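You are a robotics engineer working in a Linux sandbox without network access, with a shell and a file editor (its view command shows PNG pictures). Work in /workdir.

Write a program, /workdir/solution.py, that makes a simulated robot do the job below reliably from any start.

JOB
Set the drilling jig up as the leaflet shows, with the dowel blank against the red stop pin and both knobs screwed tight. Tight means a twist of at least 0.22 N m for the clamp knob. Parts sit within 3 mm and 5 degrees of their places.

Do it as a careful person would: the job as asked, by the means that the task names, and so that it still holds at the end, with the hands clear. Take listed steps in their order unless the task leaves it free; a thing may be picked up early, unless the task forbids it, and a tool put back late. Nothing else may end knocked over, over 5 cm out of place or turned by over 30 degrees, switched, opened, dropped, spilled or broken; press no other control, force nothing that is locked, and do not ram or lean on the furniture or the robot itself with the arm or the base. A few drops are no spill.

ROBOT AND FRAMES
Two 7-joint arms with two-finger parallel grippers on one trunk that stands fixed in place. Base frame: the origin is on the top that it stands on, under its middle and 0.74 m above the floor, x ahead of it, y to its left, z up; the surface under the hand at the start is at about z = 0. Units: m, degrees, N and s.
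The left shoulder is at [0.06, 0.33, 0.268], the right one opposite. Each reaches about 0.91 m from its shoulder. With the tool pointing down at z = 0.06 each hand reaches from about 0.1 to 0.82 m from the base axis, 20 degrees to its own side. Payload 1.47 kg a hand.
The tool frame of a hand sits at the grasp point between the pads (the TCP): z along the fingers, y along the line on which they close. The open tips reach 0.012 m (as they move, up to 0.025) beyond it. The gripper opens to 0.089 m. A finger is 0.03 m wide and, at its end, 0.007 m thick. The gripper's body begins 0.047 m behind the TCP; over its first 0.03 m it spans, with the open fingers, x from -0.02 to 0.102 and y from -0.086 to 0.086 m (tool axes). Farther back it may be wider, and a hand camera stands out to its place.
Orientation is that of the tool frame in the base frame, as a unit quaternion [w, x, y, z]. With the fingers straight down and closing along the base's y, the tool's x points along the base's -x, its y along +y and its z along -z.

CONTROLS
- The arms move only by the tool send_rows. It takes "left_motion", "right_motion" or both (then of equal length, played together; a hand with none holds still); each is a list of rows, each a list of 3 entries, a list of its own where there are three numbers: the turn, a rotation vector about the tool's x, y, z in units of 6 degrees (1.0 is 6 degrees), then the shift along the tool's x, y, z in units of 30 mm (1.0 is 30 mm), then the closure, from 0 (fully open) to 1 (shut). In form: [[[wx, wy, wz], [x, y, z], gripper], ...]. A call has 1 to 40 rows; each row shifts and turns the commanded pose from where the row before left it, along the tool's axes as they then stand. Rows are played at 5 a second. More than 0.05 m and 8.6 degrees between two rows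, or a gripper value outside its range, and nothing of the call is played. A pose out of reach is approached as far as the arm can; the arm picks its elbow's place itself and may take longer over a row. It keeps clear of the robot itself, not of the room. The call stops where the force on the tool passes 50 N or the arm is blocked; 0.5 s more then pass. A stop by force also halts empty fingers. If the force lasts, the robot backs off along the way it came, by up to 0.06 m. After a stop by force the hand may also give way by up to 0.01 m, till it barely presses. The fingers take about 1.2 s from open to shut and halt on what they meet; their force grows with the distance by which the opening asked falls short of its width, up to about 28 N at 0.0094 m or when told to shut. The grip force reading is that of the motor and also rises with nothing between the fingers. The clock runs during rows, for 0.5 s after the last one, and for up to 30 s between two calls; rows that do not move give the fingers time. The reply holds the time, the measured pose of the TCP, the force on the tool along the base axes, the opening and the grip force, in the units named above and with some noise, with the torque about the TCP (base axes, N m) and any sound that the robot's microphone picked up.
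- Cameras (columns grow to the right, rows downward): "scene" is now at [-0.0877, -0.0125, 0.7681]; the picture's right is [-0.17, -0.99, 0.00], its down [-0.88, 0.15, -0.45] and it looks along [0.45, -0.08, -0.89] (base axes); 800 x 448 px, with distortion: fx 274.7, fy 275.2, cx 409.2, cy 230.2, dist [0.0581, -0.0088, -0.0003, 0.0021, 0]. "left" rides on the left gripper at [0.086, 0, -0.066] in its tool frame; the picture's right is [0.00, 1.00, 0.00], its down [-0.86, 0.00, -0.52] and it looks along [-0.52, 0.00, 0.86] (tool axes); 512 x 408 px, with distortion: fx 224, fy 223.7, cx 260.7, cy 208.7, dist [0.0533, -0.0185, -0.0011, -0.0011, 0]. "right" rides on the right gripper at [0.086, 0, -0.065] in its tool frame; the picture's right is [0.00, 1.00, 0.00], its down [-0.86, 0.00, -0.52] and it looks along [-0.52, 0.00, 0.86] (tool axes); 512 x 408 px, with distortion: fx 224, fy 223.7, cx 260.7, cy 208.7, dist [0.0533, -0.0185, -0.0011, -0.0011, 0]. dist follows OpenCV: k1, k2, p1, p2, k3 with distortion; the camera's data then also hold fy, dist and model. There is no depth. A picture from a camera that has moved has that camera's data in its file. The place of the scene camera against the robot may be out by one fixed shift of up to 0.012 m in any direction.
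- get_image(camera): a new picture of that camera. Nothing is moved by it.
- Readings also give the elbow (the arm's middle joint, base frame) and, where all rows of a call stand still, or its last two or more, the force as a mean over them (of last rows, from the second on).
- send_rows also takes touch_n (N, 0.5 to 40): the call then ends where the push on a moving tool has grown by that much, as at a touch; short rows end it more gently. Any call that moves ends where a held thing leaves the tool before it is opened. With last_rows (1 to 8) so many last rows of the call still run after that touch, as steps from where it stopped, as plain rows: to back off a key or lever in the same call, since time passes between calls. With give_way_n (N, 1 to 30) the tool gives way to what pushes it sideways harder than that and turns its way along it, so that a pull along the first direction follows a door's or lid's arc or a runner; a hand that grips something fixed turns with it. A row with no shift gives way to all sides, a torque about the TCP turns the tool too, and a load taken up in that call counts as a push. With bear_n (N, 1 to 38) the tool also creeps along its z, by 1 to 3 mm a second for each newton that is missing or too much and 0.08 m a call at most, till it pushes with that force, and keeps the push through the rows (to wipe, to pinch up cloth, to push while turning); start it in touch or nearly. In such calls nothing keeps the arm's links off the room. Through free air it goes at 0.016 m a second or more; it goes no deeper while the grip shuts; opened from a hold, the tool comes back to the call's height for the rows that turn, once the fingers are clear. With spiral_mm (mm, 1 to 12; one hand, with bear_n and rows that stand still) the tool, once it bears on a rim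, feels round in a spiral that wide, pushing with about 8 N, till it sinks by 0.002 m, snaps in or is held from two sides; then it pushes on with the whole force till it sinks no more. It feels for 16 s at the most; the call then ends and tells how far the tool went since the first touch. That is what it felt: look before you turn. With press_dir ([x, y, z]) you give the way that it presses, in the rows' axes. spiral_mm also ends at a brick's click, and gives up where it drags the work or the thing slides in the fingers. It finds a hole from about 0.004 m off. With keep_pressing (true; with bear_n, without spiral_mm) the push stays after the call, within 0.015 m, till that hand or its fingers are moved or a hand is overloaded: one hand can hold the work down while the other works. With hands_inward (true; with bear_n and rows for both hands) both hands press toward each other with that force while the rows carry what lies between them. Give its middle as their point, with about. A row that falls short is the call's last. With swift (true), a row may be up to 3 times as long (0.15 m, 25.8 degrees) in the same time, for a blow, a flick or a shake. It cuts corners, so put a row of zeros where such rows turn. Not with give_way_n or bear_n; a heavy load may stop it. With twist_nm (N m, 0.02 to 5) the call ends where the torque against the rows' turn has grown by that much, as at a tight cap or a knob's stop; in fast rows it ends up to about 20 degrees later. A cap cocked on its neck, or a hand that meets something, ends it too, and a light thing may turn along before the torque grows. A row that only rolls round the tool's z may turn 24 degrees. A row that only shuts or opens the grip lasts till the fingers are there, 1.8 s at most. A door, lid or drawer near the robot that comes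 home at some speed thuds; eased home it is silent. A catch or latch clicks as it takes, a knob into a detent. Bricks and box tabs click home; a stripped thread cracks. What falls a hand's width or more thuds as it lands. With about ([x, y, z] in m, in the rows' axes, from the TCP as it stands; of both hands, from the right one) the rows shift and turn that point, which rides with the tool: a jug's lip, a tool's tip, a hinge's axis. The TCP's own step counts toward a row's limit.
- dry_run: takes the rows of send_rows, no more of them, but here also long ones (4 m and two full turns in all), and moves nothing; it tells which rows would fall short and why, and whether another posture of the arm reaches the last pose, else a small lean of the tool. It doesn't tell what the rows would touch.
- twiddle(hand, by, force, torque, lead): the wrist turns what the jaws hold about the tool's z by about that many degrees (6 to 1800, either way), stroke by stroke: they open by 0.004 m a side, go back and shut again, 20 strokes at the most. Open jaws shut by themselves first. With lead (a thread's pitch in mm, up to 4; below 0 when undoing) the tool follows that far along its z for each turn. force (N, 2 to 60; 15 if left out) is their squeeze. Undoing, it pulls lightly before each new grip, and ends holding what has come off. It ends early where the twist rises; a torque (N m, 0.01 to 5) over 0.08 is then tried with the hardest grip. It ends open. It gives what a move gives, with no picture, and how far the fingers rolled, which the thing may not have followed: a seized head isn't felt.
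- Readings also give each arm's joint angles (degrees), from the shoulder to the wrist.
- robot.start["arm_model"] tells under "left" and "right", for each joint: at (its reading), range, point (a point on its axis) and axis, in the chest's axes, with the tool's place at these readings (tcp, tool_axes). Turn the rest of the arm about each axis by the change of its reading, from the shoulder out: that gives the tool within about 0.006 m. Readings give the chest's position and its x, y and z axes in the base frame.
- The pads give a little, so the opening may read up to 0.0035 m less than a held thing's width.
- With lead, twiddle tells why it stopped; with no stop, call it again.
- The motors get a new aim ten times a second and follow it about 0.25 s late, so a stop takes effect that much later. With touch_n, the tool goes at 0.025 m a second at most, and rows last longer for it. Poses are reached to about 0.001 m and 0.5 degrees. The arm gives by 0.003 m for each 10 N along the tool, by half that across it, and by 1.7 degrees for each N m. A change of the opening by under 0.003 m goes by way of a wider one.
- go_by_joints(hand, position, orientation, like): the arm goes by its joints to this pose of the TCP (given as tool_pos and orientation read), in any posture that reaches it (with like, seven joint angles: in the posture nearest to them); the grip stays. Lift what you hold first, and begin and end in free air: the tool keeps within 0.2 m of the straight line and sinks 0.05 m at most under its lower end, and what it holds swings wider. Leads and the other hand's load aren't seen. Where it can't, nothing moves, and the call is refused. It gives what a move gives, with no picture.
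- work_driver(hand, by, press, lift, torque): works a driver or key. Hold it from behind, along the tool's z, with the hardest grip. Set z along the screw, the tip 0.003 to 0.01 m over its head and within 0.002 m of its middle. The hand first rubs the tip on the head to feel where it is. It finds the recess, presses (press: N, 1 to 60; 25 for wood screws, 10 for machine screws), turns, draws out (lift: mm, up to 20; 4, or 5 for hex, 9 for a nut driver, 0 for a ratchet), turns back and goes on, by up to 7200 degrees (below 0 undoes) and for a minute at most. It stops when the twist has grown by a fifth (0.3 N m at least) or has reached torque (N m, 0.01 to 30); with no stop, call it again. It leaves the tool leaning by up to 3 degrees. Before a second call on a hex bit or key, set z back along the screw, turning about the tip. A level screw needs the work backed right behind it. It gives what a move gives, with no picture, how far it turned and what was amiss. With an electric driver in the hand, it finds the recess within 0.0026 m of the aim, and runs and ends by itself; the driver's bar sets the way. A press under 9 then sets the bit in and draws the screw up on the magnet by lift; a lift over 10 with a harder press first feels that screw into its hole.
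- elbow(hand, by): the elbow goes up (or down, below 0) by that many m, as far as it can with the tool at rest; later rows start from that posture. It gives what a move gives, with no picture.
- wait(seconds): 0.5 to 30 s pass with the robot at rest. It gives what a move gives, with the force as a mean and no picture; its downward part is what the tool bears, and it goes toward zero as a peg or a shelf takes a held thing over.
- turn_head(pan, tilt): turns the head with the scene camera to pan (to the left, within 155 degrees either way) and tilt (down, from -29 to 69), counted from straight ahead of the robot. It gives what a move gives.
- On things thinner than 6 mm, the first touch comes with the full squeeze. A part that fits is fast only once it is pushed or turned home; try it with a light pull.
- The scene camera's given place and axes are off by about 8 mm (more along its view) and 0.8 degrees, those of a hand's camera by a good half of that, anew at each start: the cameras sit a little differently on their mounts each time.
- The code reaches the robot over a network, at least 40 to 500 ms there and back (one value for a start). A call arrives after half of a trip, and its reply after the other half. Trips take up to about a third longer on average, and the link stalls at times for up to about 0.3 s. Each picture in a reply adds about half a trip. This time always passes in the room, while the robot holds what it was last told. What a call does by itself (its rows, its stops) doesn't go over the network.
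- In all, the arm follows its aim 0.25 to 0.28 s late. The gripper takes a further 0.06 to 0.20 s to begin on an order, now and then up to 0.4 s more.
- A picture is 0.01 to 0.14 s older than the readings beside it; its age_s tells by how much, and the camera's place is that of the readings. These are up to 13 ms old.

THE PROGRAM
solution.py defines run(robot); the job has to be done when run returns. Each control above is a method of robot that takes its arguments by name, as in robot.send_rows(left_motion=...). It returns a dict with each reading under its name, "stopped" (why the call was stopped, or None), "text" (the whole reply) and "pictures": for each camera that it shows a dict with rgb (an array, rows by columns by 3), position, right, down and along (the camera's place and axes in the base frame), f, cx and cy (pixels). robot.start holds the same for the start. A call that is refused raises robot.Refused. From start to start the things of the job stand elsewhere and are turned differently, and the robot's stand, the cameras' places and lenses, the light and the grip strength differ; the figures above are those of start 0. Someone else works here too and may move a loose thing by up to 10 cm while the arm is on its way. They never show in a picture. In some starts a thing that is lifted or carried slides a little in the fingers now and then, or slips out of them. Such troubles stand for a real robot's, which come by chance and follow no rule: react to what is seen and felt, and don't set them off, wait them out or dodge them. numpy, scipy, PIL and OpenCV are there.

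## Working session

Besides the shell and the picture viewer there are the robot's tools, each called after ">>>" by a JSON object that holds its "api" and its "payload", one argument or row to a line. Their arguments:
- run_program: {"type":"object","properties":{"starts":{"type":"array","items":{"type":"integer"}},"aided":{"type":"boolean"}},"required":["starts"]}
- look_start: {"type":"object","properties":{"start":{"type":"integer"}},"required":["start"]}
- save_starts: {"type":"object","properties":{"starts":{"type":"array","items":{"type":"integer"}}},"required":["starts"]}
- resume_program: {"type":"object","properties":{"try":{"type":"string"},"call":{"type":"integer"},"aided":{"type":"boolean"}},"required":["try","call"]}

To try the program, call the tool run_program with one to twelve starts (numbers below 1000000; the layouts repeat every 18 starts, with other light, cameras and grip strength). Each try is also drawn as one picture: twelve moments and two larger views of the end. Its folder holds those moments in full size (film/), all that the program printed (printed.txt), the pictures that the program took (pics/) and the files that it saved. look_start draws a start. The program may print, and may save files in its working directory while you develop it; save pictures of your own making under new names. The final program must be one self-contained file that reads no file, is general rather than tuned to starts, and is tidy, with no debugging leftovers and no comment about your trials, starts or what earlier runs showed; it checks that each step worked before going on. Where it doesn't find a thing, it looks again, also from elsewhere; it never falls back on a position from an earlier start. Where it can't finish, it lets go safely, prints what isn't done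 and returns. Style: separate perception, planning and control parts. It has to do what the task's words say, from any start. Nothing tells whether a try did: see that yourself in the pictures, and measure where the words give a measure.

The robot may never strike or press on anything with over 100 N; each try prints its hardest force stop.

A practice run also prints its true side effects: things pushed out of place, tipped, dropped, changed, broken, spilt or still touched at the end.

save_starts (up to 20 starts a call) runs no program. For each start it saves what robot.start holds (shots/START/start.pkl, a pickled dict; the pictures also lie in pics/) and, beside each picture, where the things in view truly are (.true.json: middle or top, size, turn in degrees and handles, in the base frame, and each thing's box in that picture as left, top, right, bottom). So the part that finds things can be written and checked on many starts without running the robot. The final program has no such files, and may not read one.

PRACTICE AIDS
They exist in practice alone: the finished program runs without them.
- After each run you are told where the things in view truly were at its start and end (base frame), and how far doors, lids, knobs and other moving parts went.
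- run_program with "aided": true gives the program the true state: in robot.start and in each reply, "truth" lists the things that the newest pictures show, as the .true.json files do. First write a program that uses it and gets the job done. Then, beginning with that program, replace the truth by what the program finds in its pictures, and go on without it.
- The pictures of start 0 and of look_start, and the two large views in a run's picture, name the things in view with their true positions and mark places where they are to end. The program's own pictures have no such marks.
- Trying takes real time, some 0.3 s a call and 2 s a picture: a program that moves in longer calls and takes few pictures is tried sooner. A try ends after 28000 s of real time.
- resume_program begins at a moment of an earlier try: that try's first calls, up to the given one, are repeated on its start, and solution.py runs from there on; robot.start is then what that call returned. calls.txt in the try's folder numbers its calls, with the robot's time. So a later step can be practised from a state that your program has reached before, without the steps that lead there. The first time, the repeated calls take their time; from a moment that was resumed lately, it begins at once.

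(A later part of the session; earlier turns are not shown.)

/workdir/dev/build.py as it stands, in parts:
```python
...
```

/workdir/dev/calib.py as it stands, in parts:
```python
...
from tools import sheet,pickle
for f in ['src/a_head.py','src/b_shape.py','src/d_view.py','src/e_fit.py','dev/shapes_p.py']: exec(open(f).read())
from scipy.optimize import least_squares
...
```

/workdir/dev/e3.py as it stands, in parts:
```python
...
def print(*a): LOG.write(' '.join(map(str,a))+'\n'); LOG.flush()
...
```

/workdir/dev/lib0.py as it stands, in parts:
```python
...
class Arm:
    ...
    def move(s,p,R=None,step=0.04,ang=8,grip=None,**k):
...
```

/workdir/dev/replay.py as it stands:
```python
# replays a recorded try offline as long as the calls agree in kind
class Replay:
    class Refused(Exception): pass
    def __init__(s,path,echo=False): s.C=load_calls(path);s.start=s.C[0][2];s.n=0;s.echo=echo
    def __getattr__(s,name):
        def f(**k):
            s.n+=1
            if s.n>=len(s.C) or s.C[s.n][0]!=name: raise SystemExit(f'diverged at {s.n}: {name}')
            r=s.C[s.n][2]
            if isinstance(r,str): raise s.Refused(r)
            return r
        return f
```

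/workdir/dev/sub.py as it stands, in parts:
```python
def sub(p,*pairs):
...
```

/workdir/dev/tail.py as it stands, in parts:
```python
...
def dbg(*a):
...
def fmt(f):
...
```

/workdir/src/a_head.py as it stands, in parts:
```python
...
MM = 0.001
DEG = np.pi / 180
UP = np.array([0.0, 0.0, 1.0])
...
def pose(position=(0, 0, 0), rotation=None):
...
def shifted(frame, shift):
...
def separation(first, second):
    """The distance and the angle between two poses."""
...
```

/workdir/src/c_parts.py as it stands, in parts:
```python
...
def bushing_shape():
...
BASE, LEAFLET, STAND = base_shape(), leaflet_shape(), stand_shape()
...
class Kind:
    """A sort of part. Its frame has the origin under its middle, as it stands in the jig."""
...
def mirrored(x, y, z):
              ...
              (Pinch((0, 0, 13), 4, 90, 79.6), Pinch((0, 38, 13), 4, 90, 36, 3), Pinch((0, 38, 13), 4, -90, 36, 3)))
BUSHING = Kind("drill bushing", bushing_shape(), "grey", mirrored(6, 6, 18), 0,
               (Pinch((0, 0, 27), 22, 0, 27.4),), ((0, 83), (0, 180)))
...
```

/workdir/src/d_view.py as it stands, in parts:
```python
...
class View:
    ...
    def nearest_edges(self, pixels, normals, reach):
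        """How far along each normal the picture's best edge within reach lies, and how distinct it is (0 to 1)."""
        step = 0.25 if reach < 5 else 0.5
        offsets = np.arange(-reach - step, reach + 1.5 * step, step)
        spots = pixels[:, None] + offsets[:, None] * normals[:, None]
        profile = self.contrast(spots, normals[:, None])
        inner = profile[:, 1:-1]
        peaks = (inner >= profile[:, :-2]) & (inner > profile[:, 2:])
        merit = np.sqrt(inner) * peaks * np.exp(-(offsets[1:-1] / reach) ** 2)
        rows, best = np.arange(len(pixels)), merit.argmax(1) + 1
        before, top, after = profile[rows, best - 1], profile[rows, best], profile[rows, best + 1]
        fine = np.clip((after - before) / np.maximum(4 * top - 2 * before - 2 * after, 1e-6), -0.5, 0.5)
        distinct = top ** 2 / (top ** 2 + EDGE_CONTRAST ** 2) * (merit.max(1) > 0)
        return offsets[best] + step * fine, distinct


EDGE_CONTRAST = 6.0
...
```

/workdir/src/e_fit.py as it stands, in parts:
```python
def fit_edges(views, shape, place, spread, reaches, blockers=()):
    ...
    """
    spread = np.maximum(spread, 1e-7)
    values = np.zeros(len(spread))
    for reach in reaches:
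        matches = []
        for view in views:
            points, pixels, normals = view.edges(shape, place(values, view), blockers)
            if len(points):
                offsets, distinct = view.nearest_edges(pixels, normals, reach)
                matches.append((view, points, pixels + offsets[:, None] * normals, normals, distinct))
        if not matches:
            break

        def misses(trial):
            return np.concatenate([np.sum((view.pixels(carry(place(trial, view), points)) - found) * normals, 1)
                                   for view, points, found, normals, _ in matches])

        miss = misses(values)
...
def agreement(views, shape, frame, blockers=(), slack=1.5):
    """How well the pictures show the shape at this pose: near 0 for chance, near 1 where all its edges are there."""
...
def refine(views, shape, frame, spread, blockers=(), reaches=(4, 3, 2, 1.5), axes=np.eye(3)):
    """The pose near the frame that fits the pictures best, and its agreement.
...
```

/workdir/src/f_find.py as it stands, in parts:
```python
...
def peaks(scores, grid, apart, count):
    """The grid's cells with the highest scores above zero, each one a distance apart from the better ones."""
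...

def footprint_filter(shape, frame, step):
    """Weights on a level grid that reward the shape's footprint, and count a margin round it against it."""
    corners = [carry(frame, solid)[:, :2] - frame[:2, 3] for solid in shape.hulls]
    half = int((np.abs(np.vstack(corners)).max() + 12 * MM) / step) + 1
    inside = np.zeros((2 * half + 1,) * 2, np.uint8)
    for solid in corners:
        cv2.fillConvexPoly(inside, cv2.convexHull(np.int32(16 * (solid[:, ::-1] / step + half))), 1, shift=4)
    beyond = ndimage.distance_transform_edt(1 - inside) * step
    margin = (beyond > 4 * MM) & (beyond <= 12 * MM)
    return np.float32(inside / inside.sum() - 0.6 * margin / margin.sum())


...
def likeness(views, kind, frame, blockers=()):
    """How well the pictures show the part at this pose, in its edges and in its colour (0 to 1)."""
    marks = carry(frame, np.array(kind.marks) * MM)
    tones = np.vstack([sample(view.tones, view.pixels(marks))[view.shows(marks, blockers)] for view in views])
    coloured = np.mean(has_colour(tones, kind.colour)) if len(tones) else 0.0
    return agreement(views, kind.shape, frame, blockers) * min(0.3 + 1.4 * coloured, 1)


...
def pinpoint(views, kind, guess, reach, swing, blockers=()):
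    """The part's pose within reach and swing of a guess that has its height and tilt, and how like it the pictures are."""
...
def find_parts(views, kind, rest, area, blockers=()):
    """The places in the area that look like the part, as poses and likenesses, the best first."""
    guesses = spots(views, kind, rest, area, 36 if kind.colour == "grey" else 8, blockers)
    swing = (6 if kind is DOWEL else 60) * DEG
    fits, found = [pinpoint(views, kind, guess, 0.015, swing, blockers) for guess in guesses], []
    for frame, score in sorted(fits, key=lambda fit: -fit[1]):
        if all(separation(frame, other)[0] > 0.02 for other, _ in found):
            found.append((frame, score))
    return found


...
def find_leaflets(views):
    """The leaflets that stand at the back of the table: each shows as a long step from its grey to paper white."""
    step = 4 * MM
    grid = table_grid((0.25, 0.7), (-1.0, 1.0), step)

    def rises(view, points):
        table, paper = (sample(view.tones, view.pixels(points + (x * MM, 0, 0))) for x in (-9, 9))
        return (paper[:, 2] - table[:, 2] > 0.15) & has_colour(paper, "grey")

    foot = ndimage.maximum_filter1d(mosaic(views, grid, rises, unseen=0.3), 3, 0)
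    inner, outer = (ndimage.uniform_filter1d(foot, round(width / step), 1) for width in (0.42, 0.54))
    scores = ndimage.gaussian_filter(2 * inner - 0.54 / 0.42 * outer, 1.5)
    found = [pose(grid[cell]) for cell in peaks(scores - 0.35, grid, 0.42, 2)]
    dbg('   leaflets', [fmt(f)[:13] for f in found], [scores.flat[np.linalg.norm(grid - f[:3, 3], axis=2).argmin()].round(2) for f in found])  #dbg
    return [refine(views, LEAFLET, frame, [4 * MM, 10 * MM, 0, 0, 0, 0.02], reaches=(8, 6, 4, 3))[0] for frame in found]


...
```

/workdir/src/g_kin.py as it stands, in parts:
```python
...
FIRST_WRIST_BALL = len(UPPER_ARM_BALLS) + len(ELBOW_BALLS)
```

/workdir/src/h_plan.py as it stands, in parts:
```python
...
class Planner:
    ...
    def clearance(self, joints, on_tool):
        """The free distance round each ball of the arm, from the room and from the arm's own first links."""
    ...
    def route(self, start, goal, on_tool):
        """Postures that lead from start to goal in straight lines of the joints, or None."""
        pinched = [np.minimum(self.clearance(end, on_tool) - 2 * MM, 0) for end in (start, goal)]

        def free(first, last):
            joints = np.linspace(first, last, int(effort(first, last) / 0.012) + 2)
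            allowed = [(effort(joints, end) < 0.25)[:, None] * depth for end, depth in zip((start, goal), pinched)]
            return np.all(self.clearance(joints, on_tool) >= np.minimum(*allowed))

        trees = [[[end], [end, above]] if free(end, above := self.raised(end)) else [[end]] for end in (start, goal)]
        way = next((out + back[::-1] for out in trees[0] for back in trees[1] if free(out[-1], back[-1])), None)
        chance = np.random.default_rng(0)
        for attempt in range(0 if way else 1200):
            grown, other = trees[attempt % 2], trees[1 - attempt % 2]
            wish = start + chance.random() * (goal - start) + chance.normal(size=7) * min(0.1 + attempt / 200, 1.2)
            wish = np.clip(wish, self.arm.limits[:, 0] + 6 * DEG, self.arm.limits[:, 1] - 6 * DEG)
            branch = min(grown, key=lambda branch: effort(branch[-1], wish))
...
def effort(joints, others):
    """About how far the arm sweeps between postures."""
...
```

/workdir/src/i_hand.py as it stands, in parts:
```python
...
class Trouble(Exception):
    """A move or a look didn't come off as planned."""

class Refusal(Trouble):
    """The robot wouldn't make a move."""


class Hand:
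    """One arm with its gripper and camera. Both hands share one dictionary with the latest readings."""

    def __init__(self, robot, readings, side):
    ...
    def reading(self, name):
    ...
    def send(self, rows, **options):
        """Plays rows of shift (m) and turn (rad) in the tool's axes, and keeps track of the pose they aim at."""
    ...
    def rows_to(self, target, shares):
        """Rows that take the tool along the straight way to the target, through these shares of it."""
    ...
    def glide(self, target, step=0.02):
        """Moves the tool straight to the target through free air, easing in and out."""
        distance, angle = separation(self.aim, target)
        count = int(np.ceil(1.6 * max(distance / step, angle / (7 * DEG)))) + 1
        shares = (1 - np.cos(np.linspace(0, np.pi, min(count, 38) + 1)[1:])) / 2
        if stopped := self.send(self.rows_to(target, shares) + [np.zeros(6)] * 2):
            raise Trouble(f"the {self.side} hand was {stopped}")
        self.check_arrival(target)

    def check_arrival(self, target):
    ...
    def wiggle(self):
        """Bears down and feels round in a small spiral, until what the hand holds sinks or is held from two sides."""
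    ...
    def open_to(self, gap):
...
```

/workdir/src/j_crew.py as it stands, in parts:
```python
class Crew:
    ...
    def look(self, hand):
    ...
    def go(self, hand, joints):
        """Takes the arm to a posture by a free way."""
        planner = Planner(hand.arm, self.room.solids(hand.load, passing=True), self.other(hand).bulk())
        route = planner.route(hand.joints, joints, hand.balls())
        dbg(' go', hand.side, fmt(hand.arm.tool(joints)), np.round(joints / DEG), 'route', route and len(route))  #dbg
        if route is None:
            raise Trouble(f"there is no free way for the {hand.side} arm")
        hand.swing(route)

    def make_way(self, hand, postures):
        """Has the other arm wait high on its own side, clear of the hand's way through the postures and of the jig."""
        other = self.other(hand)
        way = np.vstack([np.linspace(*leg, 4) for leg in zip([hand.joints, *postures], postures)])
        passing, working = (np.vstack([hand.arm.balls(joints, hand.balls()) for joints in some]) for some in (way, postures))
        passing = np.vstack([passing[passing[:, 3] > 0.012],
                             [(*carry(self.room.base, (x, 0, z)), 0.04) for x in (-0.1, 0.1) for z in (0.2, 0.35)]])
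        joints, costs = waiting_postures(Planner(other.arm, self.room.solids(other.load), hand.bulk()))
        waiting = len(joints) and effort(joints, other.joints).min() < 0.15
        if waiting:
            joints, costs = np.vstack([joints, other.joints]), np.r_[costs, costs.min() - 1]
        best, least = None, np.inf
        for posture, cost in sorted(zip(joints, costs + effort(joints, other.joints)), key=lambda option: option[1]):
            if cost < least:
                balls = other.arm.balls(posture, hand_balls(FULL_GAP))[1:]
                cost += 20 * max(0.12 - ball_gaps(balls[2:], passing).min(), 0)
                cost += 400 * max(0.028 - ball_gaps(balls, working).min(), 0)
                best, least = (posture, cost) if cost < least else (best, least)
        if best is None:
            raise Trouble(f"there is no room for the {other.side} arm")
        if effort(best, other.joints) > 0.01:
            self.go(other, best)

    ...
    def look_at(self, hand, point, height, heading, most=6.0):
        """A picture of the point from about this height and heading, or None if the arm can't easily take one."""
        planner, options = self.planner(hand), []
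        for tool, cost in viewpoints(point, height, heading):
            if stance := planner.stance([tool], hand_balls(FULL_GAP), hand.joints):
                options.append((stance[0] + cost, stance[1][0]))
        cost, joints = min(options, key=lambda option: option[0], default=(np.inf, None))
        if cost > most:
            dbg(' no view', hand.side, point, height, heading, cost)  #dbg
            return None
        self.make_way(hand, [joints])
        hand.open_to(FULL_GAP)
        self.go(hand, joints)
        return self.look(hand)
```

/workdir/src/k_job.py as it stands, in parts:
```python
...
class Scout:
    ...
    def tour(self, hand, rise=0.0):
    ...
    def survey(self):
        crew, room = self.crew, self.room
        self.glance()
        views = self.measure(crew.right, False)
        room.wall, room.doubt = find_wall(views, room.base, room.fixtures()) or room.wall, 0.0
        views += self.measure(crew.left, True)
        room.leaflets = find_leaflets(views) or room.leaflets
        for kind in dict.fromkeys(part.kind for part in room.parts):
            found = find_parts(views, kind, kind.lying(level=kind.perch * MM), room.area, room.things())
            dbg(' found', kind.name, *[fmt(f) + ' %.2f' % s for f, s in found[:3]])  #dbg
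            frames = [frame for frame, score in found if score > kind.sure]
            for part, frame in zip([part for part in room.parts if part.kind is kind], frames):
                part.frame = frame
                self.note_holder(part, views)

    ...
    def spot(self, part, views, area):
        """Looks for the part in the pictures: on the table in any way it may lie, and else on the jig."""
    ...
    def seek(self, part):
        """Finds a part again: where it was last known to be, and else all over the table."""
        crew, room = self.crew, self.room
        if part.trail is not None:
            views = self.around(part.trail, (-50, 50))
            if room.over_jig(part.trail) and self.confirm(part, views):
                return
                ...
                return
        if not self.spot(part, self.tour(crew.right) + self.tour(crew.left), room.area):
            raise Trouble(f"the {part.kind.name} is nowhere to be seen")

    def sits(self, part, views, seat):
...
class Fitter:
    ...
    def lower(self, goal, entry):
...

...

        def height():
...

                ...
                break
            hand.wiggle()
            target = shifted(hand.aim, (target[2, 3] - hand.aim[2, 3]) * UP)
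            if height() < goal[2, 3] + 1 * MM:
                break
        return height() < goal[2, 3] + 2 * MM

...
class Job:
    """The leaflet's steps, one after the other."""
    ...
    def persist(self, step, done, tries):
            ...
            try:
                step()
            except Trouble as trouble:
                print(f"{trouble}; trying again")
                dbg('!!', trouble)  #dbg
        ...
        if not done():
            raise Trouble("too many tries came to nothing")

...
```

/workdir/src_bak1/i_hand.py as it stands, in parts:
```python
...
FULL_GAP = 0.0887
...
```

```bash
cd /workdir; cat > tmp/e1.py <<'EOF'
exec(open('dev/sub.py').read())
sub('src/c_parts.py',('BUSHING = Kind("drill bushing", bushing_shape(), "grey", mirrored(6, 6, 18), 0,','BUSHING = Kind("drill bushing", bushing_shape(), "grey", mirrored(7, 7, 26), 0,'))
sub('src/f_find.py',
('''if len(tones) else 0.0
''','''if len(tones) else 0.5
'''),
('''    found = [pose(grid[cell]) for cell in peaks(scores - 0.35, grid, 0.42, 2)]
    dbg('   leaflets', [fmt(f)[:13] for f in found], [scores.flat[np.linalg.norm(grid - f[:3, 3], axis=2).argmin()].round(2) for f in found])  #dbg
    return [refine(views, LEAFLET, frame, [4 * MM, 10 * MM, 0, 0, 0, 0.02], reaches=(8, 6, 4, 3))[0] for frame in found]
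''','''    feet = grid[(scores == ndimage.maximum_filter(scores, (7, 61))) & (scores > 0.25)]
    frames = [refine(views, LEAFLET, pose(foot), [4 * MM, 10 * MM, 0, 0, 0, 0.02], reaches=(8, 6, 4, 3))[0]
              for foot in feet]
    fits = distinct([(frame, agreement(views, LEAFLET, frame, slack=3)) for frame in frames], 0.4)
    dbg('   leaflets', [fmt(f)[:13] + ' %.2f' % s for f, s in fits])  #dbg
    return [frame for frame, score in fits if score > 0.45]
'''),
('''    fits, found = [pinpoint(views, kind, guess, 0.015, swing, blockers) for guess in guesses], []
    for frame, score in sorted(fits, key=lambda fit: -fit[1]):
        if all(separation(frame, other)[0] > 0.02 for other, _ in found):
            found.append((frame, score))
    return found
''','''    return distinct([pinpoint(views, kind, guess, 0.015, swing, blockers) for guess in guesses], 0.02)
'''),
('''def footprint_filter(''','''def distinct(fits, apart):
    """The poses with their scores, the best first, but for those that lie close to a better one."""
    kept = []
    for frame, score in sorted(fits, key=lambda fit: -fit[1]):
        if all(separation(frame, other)[0] > apart for other, _ in kept):
            kept.append((frame, score))
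    return kept


def footprint_filter('''))
sub('src/d_view.py',('''        distinct = top ** 2 / (top ** 2 + EDGE_CONTRAST ** 2) * (merit.max(1) > 0)
        return offsets[best] + step * fine, distinct''','''        return offsets[best] + step * fine, top ** 2 / (top ** 2 + EDGE_CONTRAST ** 2) * (merit.max(1) > 0)'''))
sub('src/e_fit.py',('offsets, distinct = view','offsets, clarity = view'),('normals, distinct))','normals, clarity))'))
sub('src/k_job.py',('''        room.leaflets = find_leaflets(views) or room.leaflets
''','''        leaflets = [(frame, 1) for frame in find_leaflets(views)] + [(frame, 0) for frame in room.leaflets]
        room.leaflets = [frame for frame, _ in distinct(leaflets, 0.4)]
'''),
('''            hand.wiggle()
            target = shifted(hand.aim, (target[2, 3] - hand.aim[2, 3]) * UP)
            if height() < goal[2, 3] + 1 * MM:
                break
''','''            hand.wiggle()
            target = shifted(hand.aim, (target[2, 3] - hand.aim[2, 3]) * UP)
'''))
sub('src/h_plan.py',('''        pinched = [np.minimum(self.clearance(end, on_tool) - 2 * MM, 0) for end in (start, goal)]

        def free(first, last):
            joints = np.linspace(first, last, int(effort(first, last) / 0.012) + 2)
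            allowed = [(effort(joints, end) < 0.25)[:, None] * depth for end, depth in zip((start, goal), pinched)]
''','''        pinched = [np.minimum(self.clearance(end, on_tool) - 2 * MM, 0) for end in (start, goal)]
        leeway = np.where(np.arange(len(pinched[0])) < FIRST_WRIST_BALL, 1.5, 0.25)

        def free(first, last):
            joints = np.linspace(first, last, int(effort(first, last) / 0.012) + 2)
            allowed = [(effort(joints, end)[:, None] < leeway) * depth for end, depth in zip((start, goal), pinched)]
'''),
('''in straight lines of the joints, or None."""''','''in straight lines of the joints, or None.

        What is too close to something at either end may stay as close, and no closer, on its way out.
        """'''))
sub('src/i_hand.py',('''        distance, angle = separation(self.aim, target)
        count = int(np.ceil(1.6 * max(distance / step, angle / (7 * DEG)))) + 1
        shares = (1 - np.cos(np.linspace(0, np.pi, min(count, 38) + 1)[1:])) / 2
        if stopped := self.send(self.rows_to(target, shares) + [np.zeros(6)] * 2):
            raise Trouble(f"the {self.side} hand was {stopped}")
        self.check_arrival(target)
''','''        for _ in range(2):
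            distance, angle = separation(self.aim, target)
            count = int(np.ceil(1.6 * max(distance / step, angle / (7 * DEG)))) + 1
            shares = (1 - np.cos(np.linspace(0, np.pi, min(count, 38) + 1)[1:])) / 2
            if stopped := self.send(self.rows_to(target, shares) + [np.zeros(6)] * 2):
                raise Trouble(f"the {self.side} hand was {stopped}")
            if separation(self.tool, target)[0] < 2 * MM or np.linalg.norm(self.reading("wrist_force")) > 3:
                break
            self.aim = self.tool
        self.check_arrival(target)
'''))
EOF
python3 tmp/e1.py; sed -n '/\[54 backer/,$p' /dev/null; grep -n "#5[4-9] \|#6[0-9] \|#7[0-2] \|at \[\|!!" runs/015_start113/log.txt | sed -n 1,40p | cut -c1-260
```

```text
84:  #54 get_i L 
108:  #55 go_by L cpu74 t104 [416.2 159.8 101.0 | 15.5 -0.2 -179.9] gap88.8 F[-0.2 -0.1 -0.3] M[0.02 0.02 0.0] J[40 -2 -14 143 -1 39 42] OFF[ 14.  -0. -15.   0.  -1.  -0.   1.] 
109:  #56 send_ L t105 [416.3 159.6 101.0 | 15.6 -0.2 180.0] gap88.8 F[0.3 0.2 -0.8] M[-0.01 -0.03 0.01] J[40 -2 -14 143 -1 39 42] n2 
110:  #57 get_i L 
112:  #58 send_ L t107 [416.3 159.6 101.1 | 15.6 -0.2 180.0] gap88.8 F[0.2 0.6 -0.4] M[0.02 0.02 -0.02] J[40 -2 -14 143 -1 39 42] n4 
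113:  #59 send_ L t112 [416.3 159.0 23.7 | 15.6 -0.2 180.0] gap88.8 F[-0.1 0.4 1.1] M[-0.01 -0.02 0.0] J[39 10 -13 145 5 25 38] n21 {touch_n: 5}
114:  #60 send_ L t113 [416.2 159.1 23.6 | 15.6 -0.2 180.0] gap83.7 F[-0.4 0.6 -0.1] M[0.02 0.04 0.01] J[39 10 -13 145 5 25 38] n2 
115:  #61 send_ L t117 [416.6 159.6 101.5 | 15.6 0.1 -179.8] gap83.7 F[-0.1 0.3 -1.0] M[0.01 -0.01 0.0] J[39 -2 -13 142 -1 40 42] n14 
117:  #62 go_by L t119 [336.3 -81.9 144.9 | 0.5 0.1 -179.8] gap83.7 F[0.5 -0.1 -0.2] M[0.02 0.0 0.02] J[53 11 3 118 -1 51 57] 
118:  #63 send_ L t121 [335.3 -84.2 145.4 | 0.1 0.1 -179.9] gap83.7 F[0.8 -0.2 -0.7] M[0.02 0.01 0.0] J[53 11 3 118 -1 52 57] n2 
119:  #64 get_i L 
121:   at [  0.8   0.1 111.6] entry 7.8
122:  #65 send_ L t122 [334.5 -84.0 144.8 | -0.1 0.1 -179.9] gap83.7 F[-0.1 0.0 0.3] M[-0.03 -0.01 0.01] J[53 11 3 118 -1 51 57] n4 
123:  #66 send_ L t128 [335.6 -82.9 45.4 | -0.1 0.1 -179.9] gap83.7 F[-0.5 0.7 -0.4] M[-0.04 -0.02 0.03] J[55 21 1 122 -1 37 57] n26 {touch_n: 4}
124:  #67 send_ L t130 [335.5 -83.5 40.3 | -0.1 0.1 -179.9] gap83.7 F[0.2 -0.1 0.0] M[0.01 0.03 0.0] J[55 22 1 122 -1 36 57] n19 {touch_n: 3} row 6: TOUCH
125:   at [0.1 0.3 6.5] entry 7.8
126:  #68 send_ L t147 [334.9 -83.6 33.1 | -0.3 0.0 -179.5] gap83.7 F[0.1 1.3 9.4] M[0.15 0.08 -0.1] J[55 23 1 122 -2 35 57] n5 {bear_n: 6, spiral_mm: 3} the left tool went since the first touch: [-0.0006, 0.0001, -0.0005]
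127:   at [ 0.1 -0.3 -0.7] entry 7.8
128:   at [ 0.1 -0.3 -0.7] entry 7.8
129:  #69 send_ L t149 [334.8 -83.3 33.1 | -0.3 0.0 -179.5] gap88.9 F[-0.5 0.0 0.6] M[0.01 -0.03 -0.02] J[55 23 2 122 -1 35 57] n2 
130:  #70 get_i L 
131:  #71 send_ L t153 [333.9 -83.3 132.7 | 0.2 0.5 -179.3] gap88.9 F[0.6 -0.4 -0.2] M[0.03 -0.02 -0.01] J[54 12 2 118 -1 50 57] n18 
132:!! the left hand fell short of its place
133:  #72 send_ L t155 [334.1 -83.1 138.4 | 0.2 0.5 -179.3] gap88.9 F[-0.4 0.5 0.4] M[0.02 0.01 0.0] J[54 12 2 118 -1 51 57] n4 
167:   at [ -1.7  -0.2 113.2] entry 7.8
171:   at [-0.8 -0.2 -0.3] entry 7.8
172:   at [-0.8 -0.2 -0.3] entry 7.8
196:   at [ -0.9   0.1 111.7] entry 16.4
200:   at [-0.2  0.2 -0.6] entry 16.4
201:   at [-0.2  0.2 -0.6] entry 16.4
228:   at [-3.6 -0.3 93.5] entry 6.0
232:   at [-0.  -0.3 -0.2] entry 6.0
233:   at [-0.  -0.3 -0.2] entry 6.0
267:   at [ 0.   0.2 60.7] entry 39.6
271:   at [-0.4  0.3 -0.2] entry 39.6
272:   at [-0.4  0.3 -0.2] entry 39.6
303:   at [ 0.3 -0.7 59.4] entry 19.7
307:   at [-0.1  0.1 18.5] entry 19.7
309:   at [-0.5 -0.5  0. ] entry 19.7
310:   at [-0.5 -0.5  0. ] entry 19.7
```

```bash
cd /workdir; cat > tmp/e2.py <<'EOF'
exec(open('dev/sub.py').read())
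sub('src/i_hand.py',('''class Refusal(Trouble):
    """The robot wouldn't make a move."""
''','''class Refusal(Trouble):
    """A move can't be made at all."""


class Defeat(Exception):
    """There is nothing left to try."""
'''))
sub('src/j_crew.py',('raise Trouble(f"there is no free way','raise Refusal(f"there is no free way'),
('raise Trouble(f"there is no room','raise Refusal(f"there is no room'),
('''        self.make_way(hand, [joints])
        hand.open_to(FULL_GAP)
        self.go(hand, joints)
        return self.look(hand)
''','''        try:
            self.make_way(hand, [joints])
            hand.open_to(FULL_GAP)
            self.go(hand, joints)
        except Refusal:
            return None
        return self.look(hand)
'''))
sub('src/k_job.py',('''        if not self.spot(part, self.tour(crew.right) + self.tour(crew.left), room.area):
            raise Trouble(f"the {part.kind.name} is nowhere to be seen")
''','''        for rise in (0.0, 0.04):
            if self.spot(part, self.tour(crew.right, rise) + self.tour(crew.left, rise), room.area):
                return
        raise Defeat(f"the {part.kind.name} is nowhere to be seen")
'''),
('raise Trouble("too many tries came to nothing")','raise Defeat("too many tries came to nothing")'),
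('''        except Trouble as trouble:
            print(f"Giving up: {trouble}.")''','''        except (Trouble, Defeat) as reason:
            print(f"Giving up: {reason}.")'''))
EOF
python3 tmp/e2.py; python3 tmp/r1.py | head -12 | cut -c1-200; cat > tmp/r2.py <<'EOF'
exec(open('dev/env.py').read());exec(open('dev/replay.py').read())
restore=lambda j:False
for run in sys.argv[1:]:
    job=Job(Replay(run)); t=time.time()
    def dbg(*a):
        if a[0].strip() in('found','leaflets'): print(*a)
    try: job.scout.survey()
    except (Trouble,SystemExit) as e: print(e)
    print(run,time.time()-t)
EOF
(python3 tmp/r2.py runs/015_start103 runs/015_start112 | cut -c1-200) & (python3 tmp/r2.py runs/015_start100 | cut -c1-200 > tmp/o.txt); wait; cat tmp/o.txt
```

```text
   base [330.8 -29.7 0.0 | -89.8 0.0 0.0] 0.72
   leaflets ['[532.3 636.5  0.75', '[517.8 -33.4  0.69', '[340.8 1001.4 0.04']
   wall [-474.]
 go left [219.9 271.9 440.0 | -20.0 -0.0 180.0] [ 20. -52.   0. 121.   0. 111.  -0.] route 1
 go right [442.9 -29.7 300.0 | 0.0 0.0 180.0] [ 38.   1.  -0. 103.   0.  75.  38.] route 1
   leaflets ['[421.9 351.7  0.58', '[417.6 -335.8 0.50', '[548.7 732.0  0.11']
   leaflets ['[414.4 -339.7 0.80', '[423.6 331.6  0.61', '[666.9 -710.8 0.26']
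 found backer [436.3 -32.0 0.0 | 99.3 -0.0 0.0] 0.70 [171.8 -37.3 -0.0 | -171.7 0.0 0.0] 0.19 [366.5 -254.9 -0.0 | 93.0 -0.0 -0.0] 0.18
 found tail cradle [272.0 -689.6 -0.0 | 170.1 -0.0 -0.0] 0.51 [279.6 -647.9 -0.0 | 169.8 -0.0 0.0] 0.21 [265.6 -730.9 0.0 | 172.4 0.0 0.0] 0.21
 found stop pin [355.6 -564.2 4.0 | 0.0 0.0 -0.0] 0.48 [164.2 137.4 4.0 | 0.0 -0.0 0.0] 0.12 [166.7 115.1 4.0 | -0.0 -0.0 -0.0] 0.10
 found dowel blank [356.0 -339.8 12.0 | 91.2 0.0 -0.0] 0.83 [356.6 -372.3 12.0 | 91.2 0.0 -0.0] 0.61 [355.2 -307.9 12.0 | 91.2 0.0 0.0] 0.60
 found guide bridge [146.1 -52.6 0.0 | 102.2 -0.0 -0.0] 0.80 [125.8 -44.3 -0.0 | 33.0 0.0 -0.0] 0.14 [189.1 -26.5 0.0 | 138.5 0.0 0.0] 0.10
 found drill bushing [106.1 -228.6 -0.0 | -0.0 -0.0 0.0] 0.68 [107.8 -475.7 -0.0 | 0.0 -0.0 -0.0] 0.66 [376.7 -714.6 0.0 | 0.0 0.0 0.0] 0.29
 found washer [364.5 -656.7 0.0 | -0.0 0.0 -0.0] 0.79 [46.5 -583.4 -0.0 | 0.0 0.0 -0.0] 0.77 [110.7 -232.6 0.0 | -0.0 0.0 0.0] 0.52
 found clamp knob [213.9 -615.4 0.0 | 52.9 0.0 -0.0] 0.68 [381.2 -722.0 -0.0 | 30.8 -0.0 -0.0] 0.55 [362.8 -649.4 -0.0 | 14.2 -0.0 -0.0] 0.27
runs/015_start103 76.39006924629211
   leaflets ['[522.6 604.1  0.66', '[526.8 -32.8  0.43', '[292.9 -991.9 0.02']
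   leaflets ['[524.9 633.1  0.74', '[520.9 -24.3  0.74', '[251.0 929.4  0.00']
 found backer [169.7 8.6 0.0 | 134.4 -0.0 -0.0] 0.62 [447.2 -103.7 0.0 | 88.0 0.0 -0.0] 0.21 [458.7 18.4 0.0 | 88.1 -0.0 -0.0] 0.21
 found tail cradle [197.1 -138.2 -0.0 | 79.2 0.0 0.0] 0.67 [162.2 -143.7 -0.0 | 118.4 0.0 -0.0] 0.17
 found stop pin [381.1 -220.7 4.0 | 0.0 0.0 0.0] 0.56 [555.1 484.1 4.0 | 0.0 -0.0 -0.0] 0.30 [290.2 395.7 4.0 | 0.0 -0.0 -0.0] 0.06
 found dowel blank [455.2 -64.9 12.0 | 88.4 -0.0 -0.0] 0.84 [454.5 -87.7 12.0 | 88.4 0.0 -0.0] 0.68 [455.9 -35.1 12.0 | 88.3 0.0 -0.0] 0.64
 found guide bridge [275.0 237.4 -0.0 | 37.3 -0.0 0.0] 0.77 [265.5 206.6 -0.0 | 104.9 -0.0 0.0] 0.12 [282.7 266.5 -0.0 | 112.8 -0.0 -0.0] 0.12
 found drill bushing [178.6 -219.4 0.0 | 0.0 -0.0 -0.0] 0.66 [569.2 -292.6 -0.0 | -0.0 -0.0 -0.0] 0.56 [392.5 -417.1 -0.0 | -0.0 -0.0 0.0] 0.29
 found washer [230.0 -393.0 0.0 | -0.0 0.0 -0.0] 0.76 [310.3 -236.7 0.0 | 0.0 0.0 -0.0] 0.74 [180.2 -224.2 0.0 | 0.0 -0.0 -0.0] 0.53
 found clamp knob [503.7 -308.6 -0.0 | 2.4 -0.0 -0.0] 0.66 [391.4 -426.2 -0.0 | 43.9 0.0 -0.0] 0.61 [312.4 -227.2 -0.0 | -15.8 -0.0 0.0] 0.27
runs/015_start112 69.14686918258667
   leaflets ['[538.8 627.0  0.65', '[525.1 -26.8  0.59', '[347.0 980.0  0.01']
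diverged at 9: send_rows
runs/015_start100 5.576486349105835diverged at 9: send_rows
```

```bash
cd /workdir; python3 dev/build.py
```

```text
2121 lines; longest 268
```

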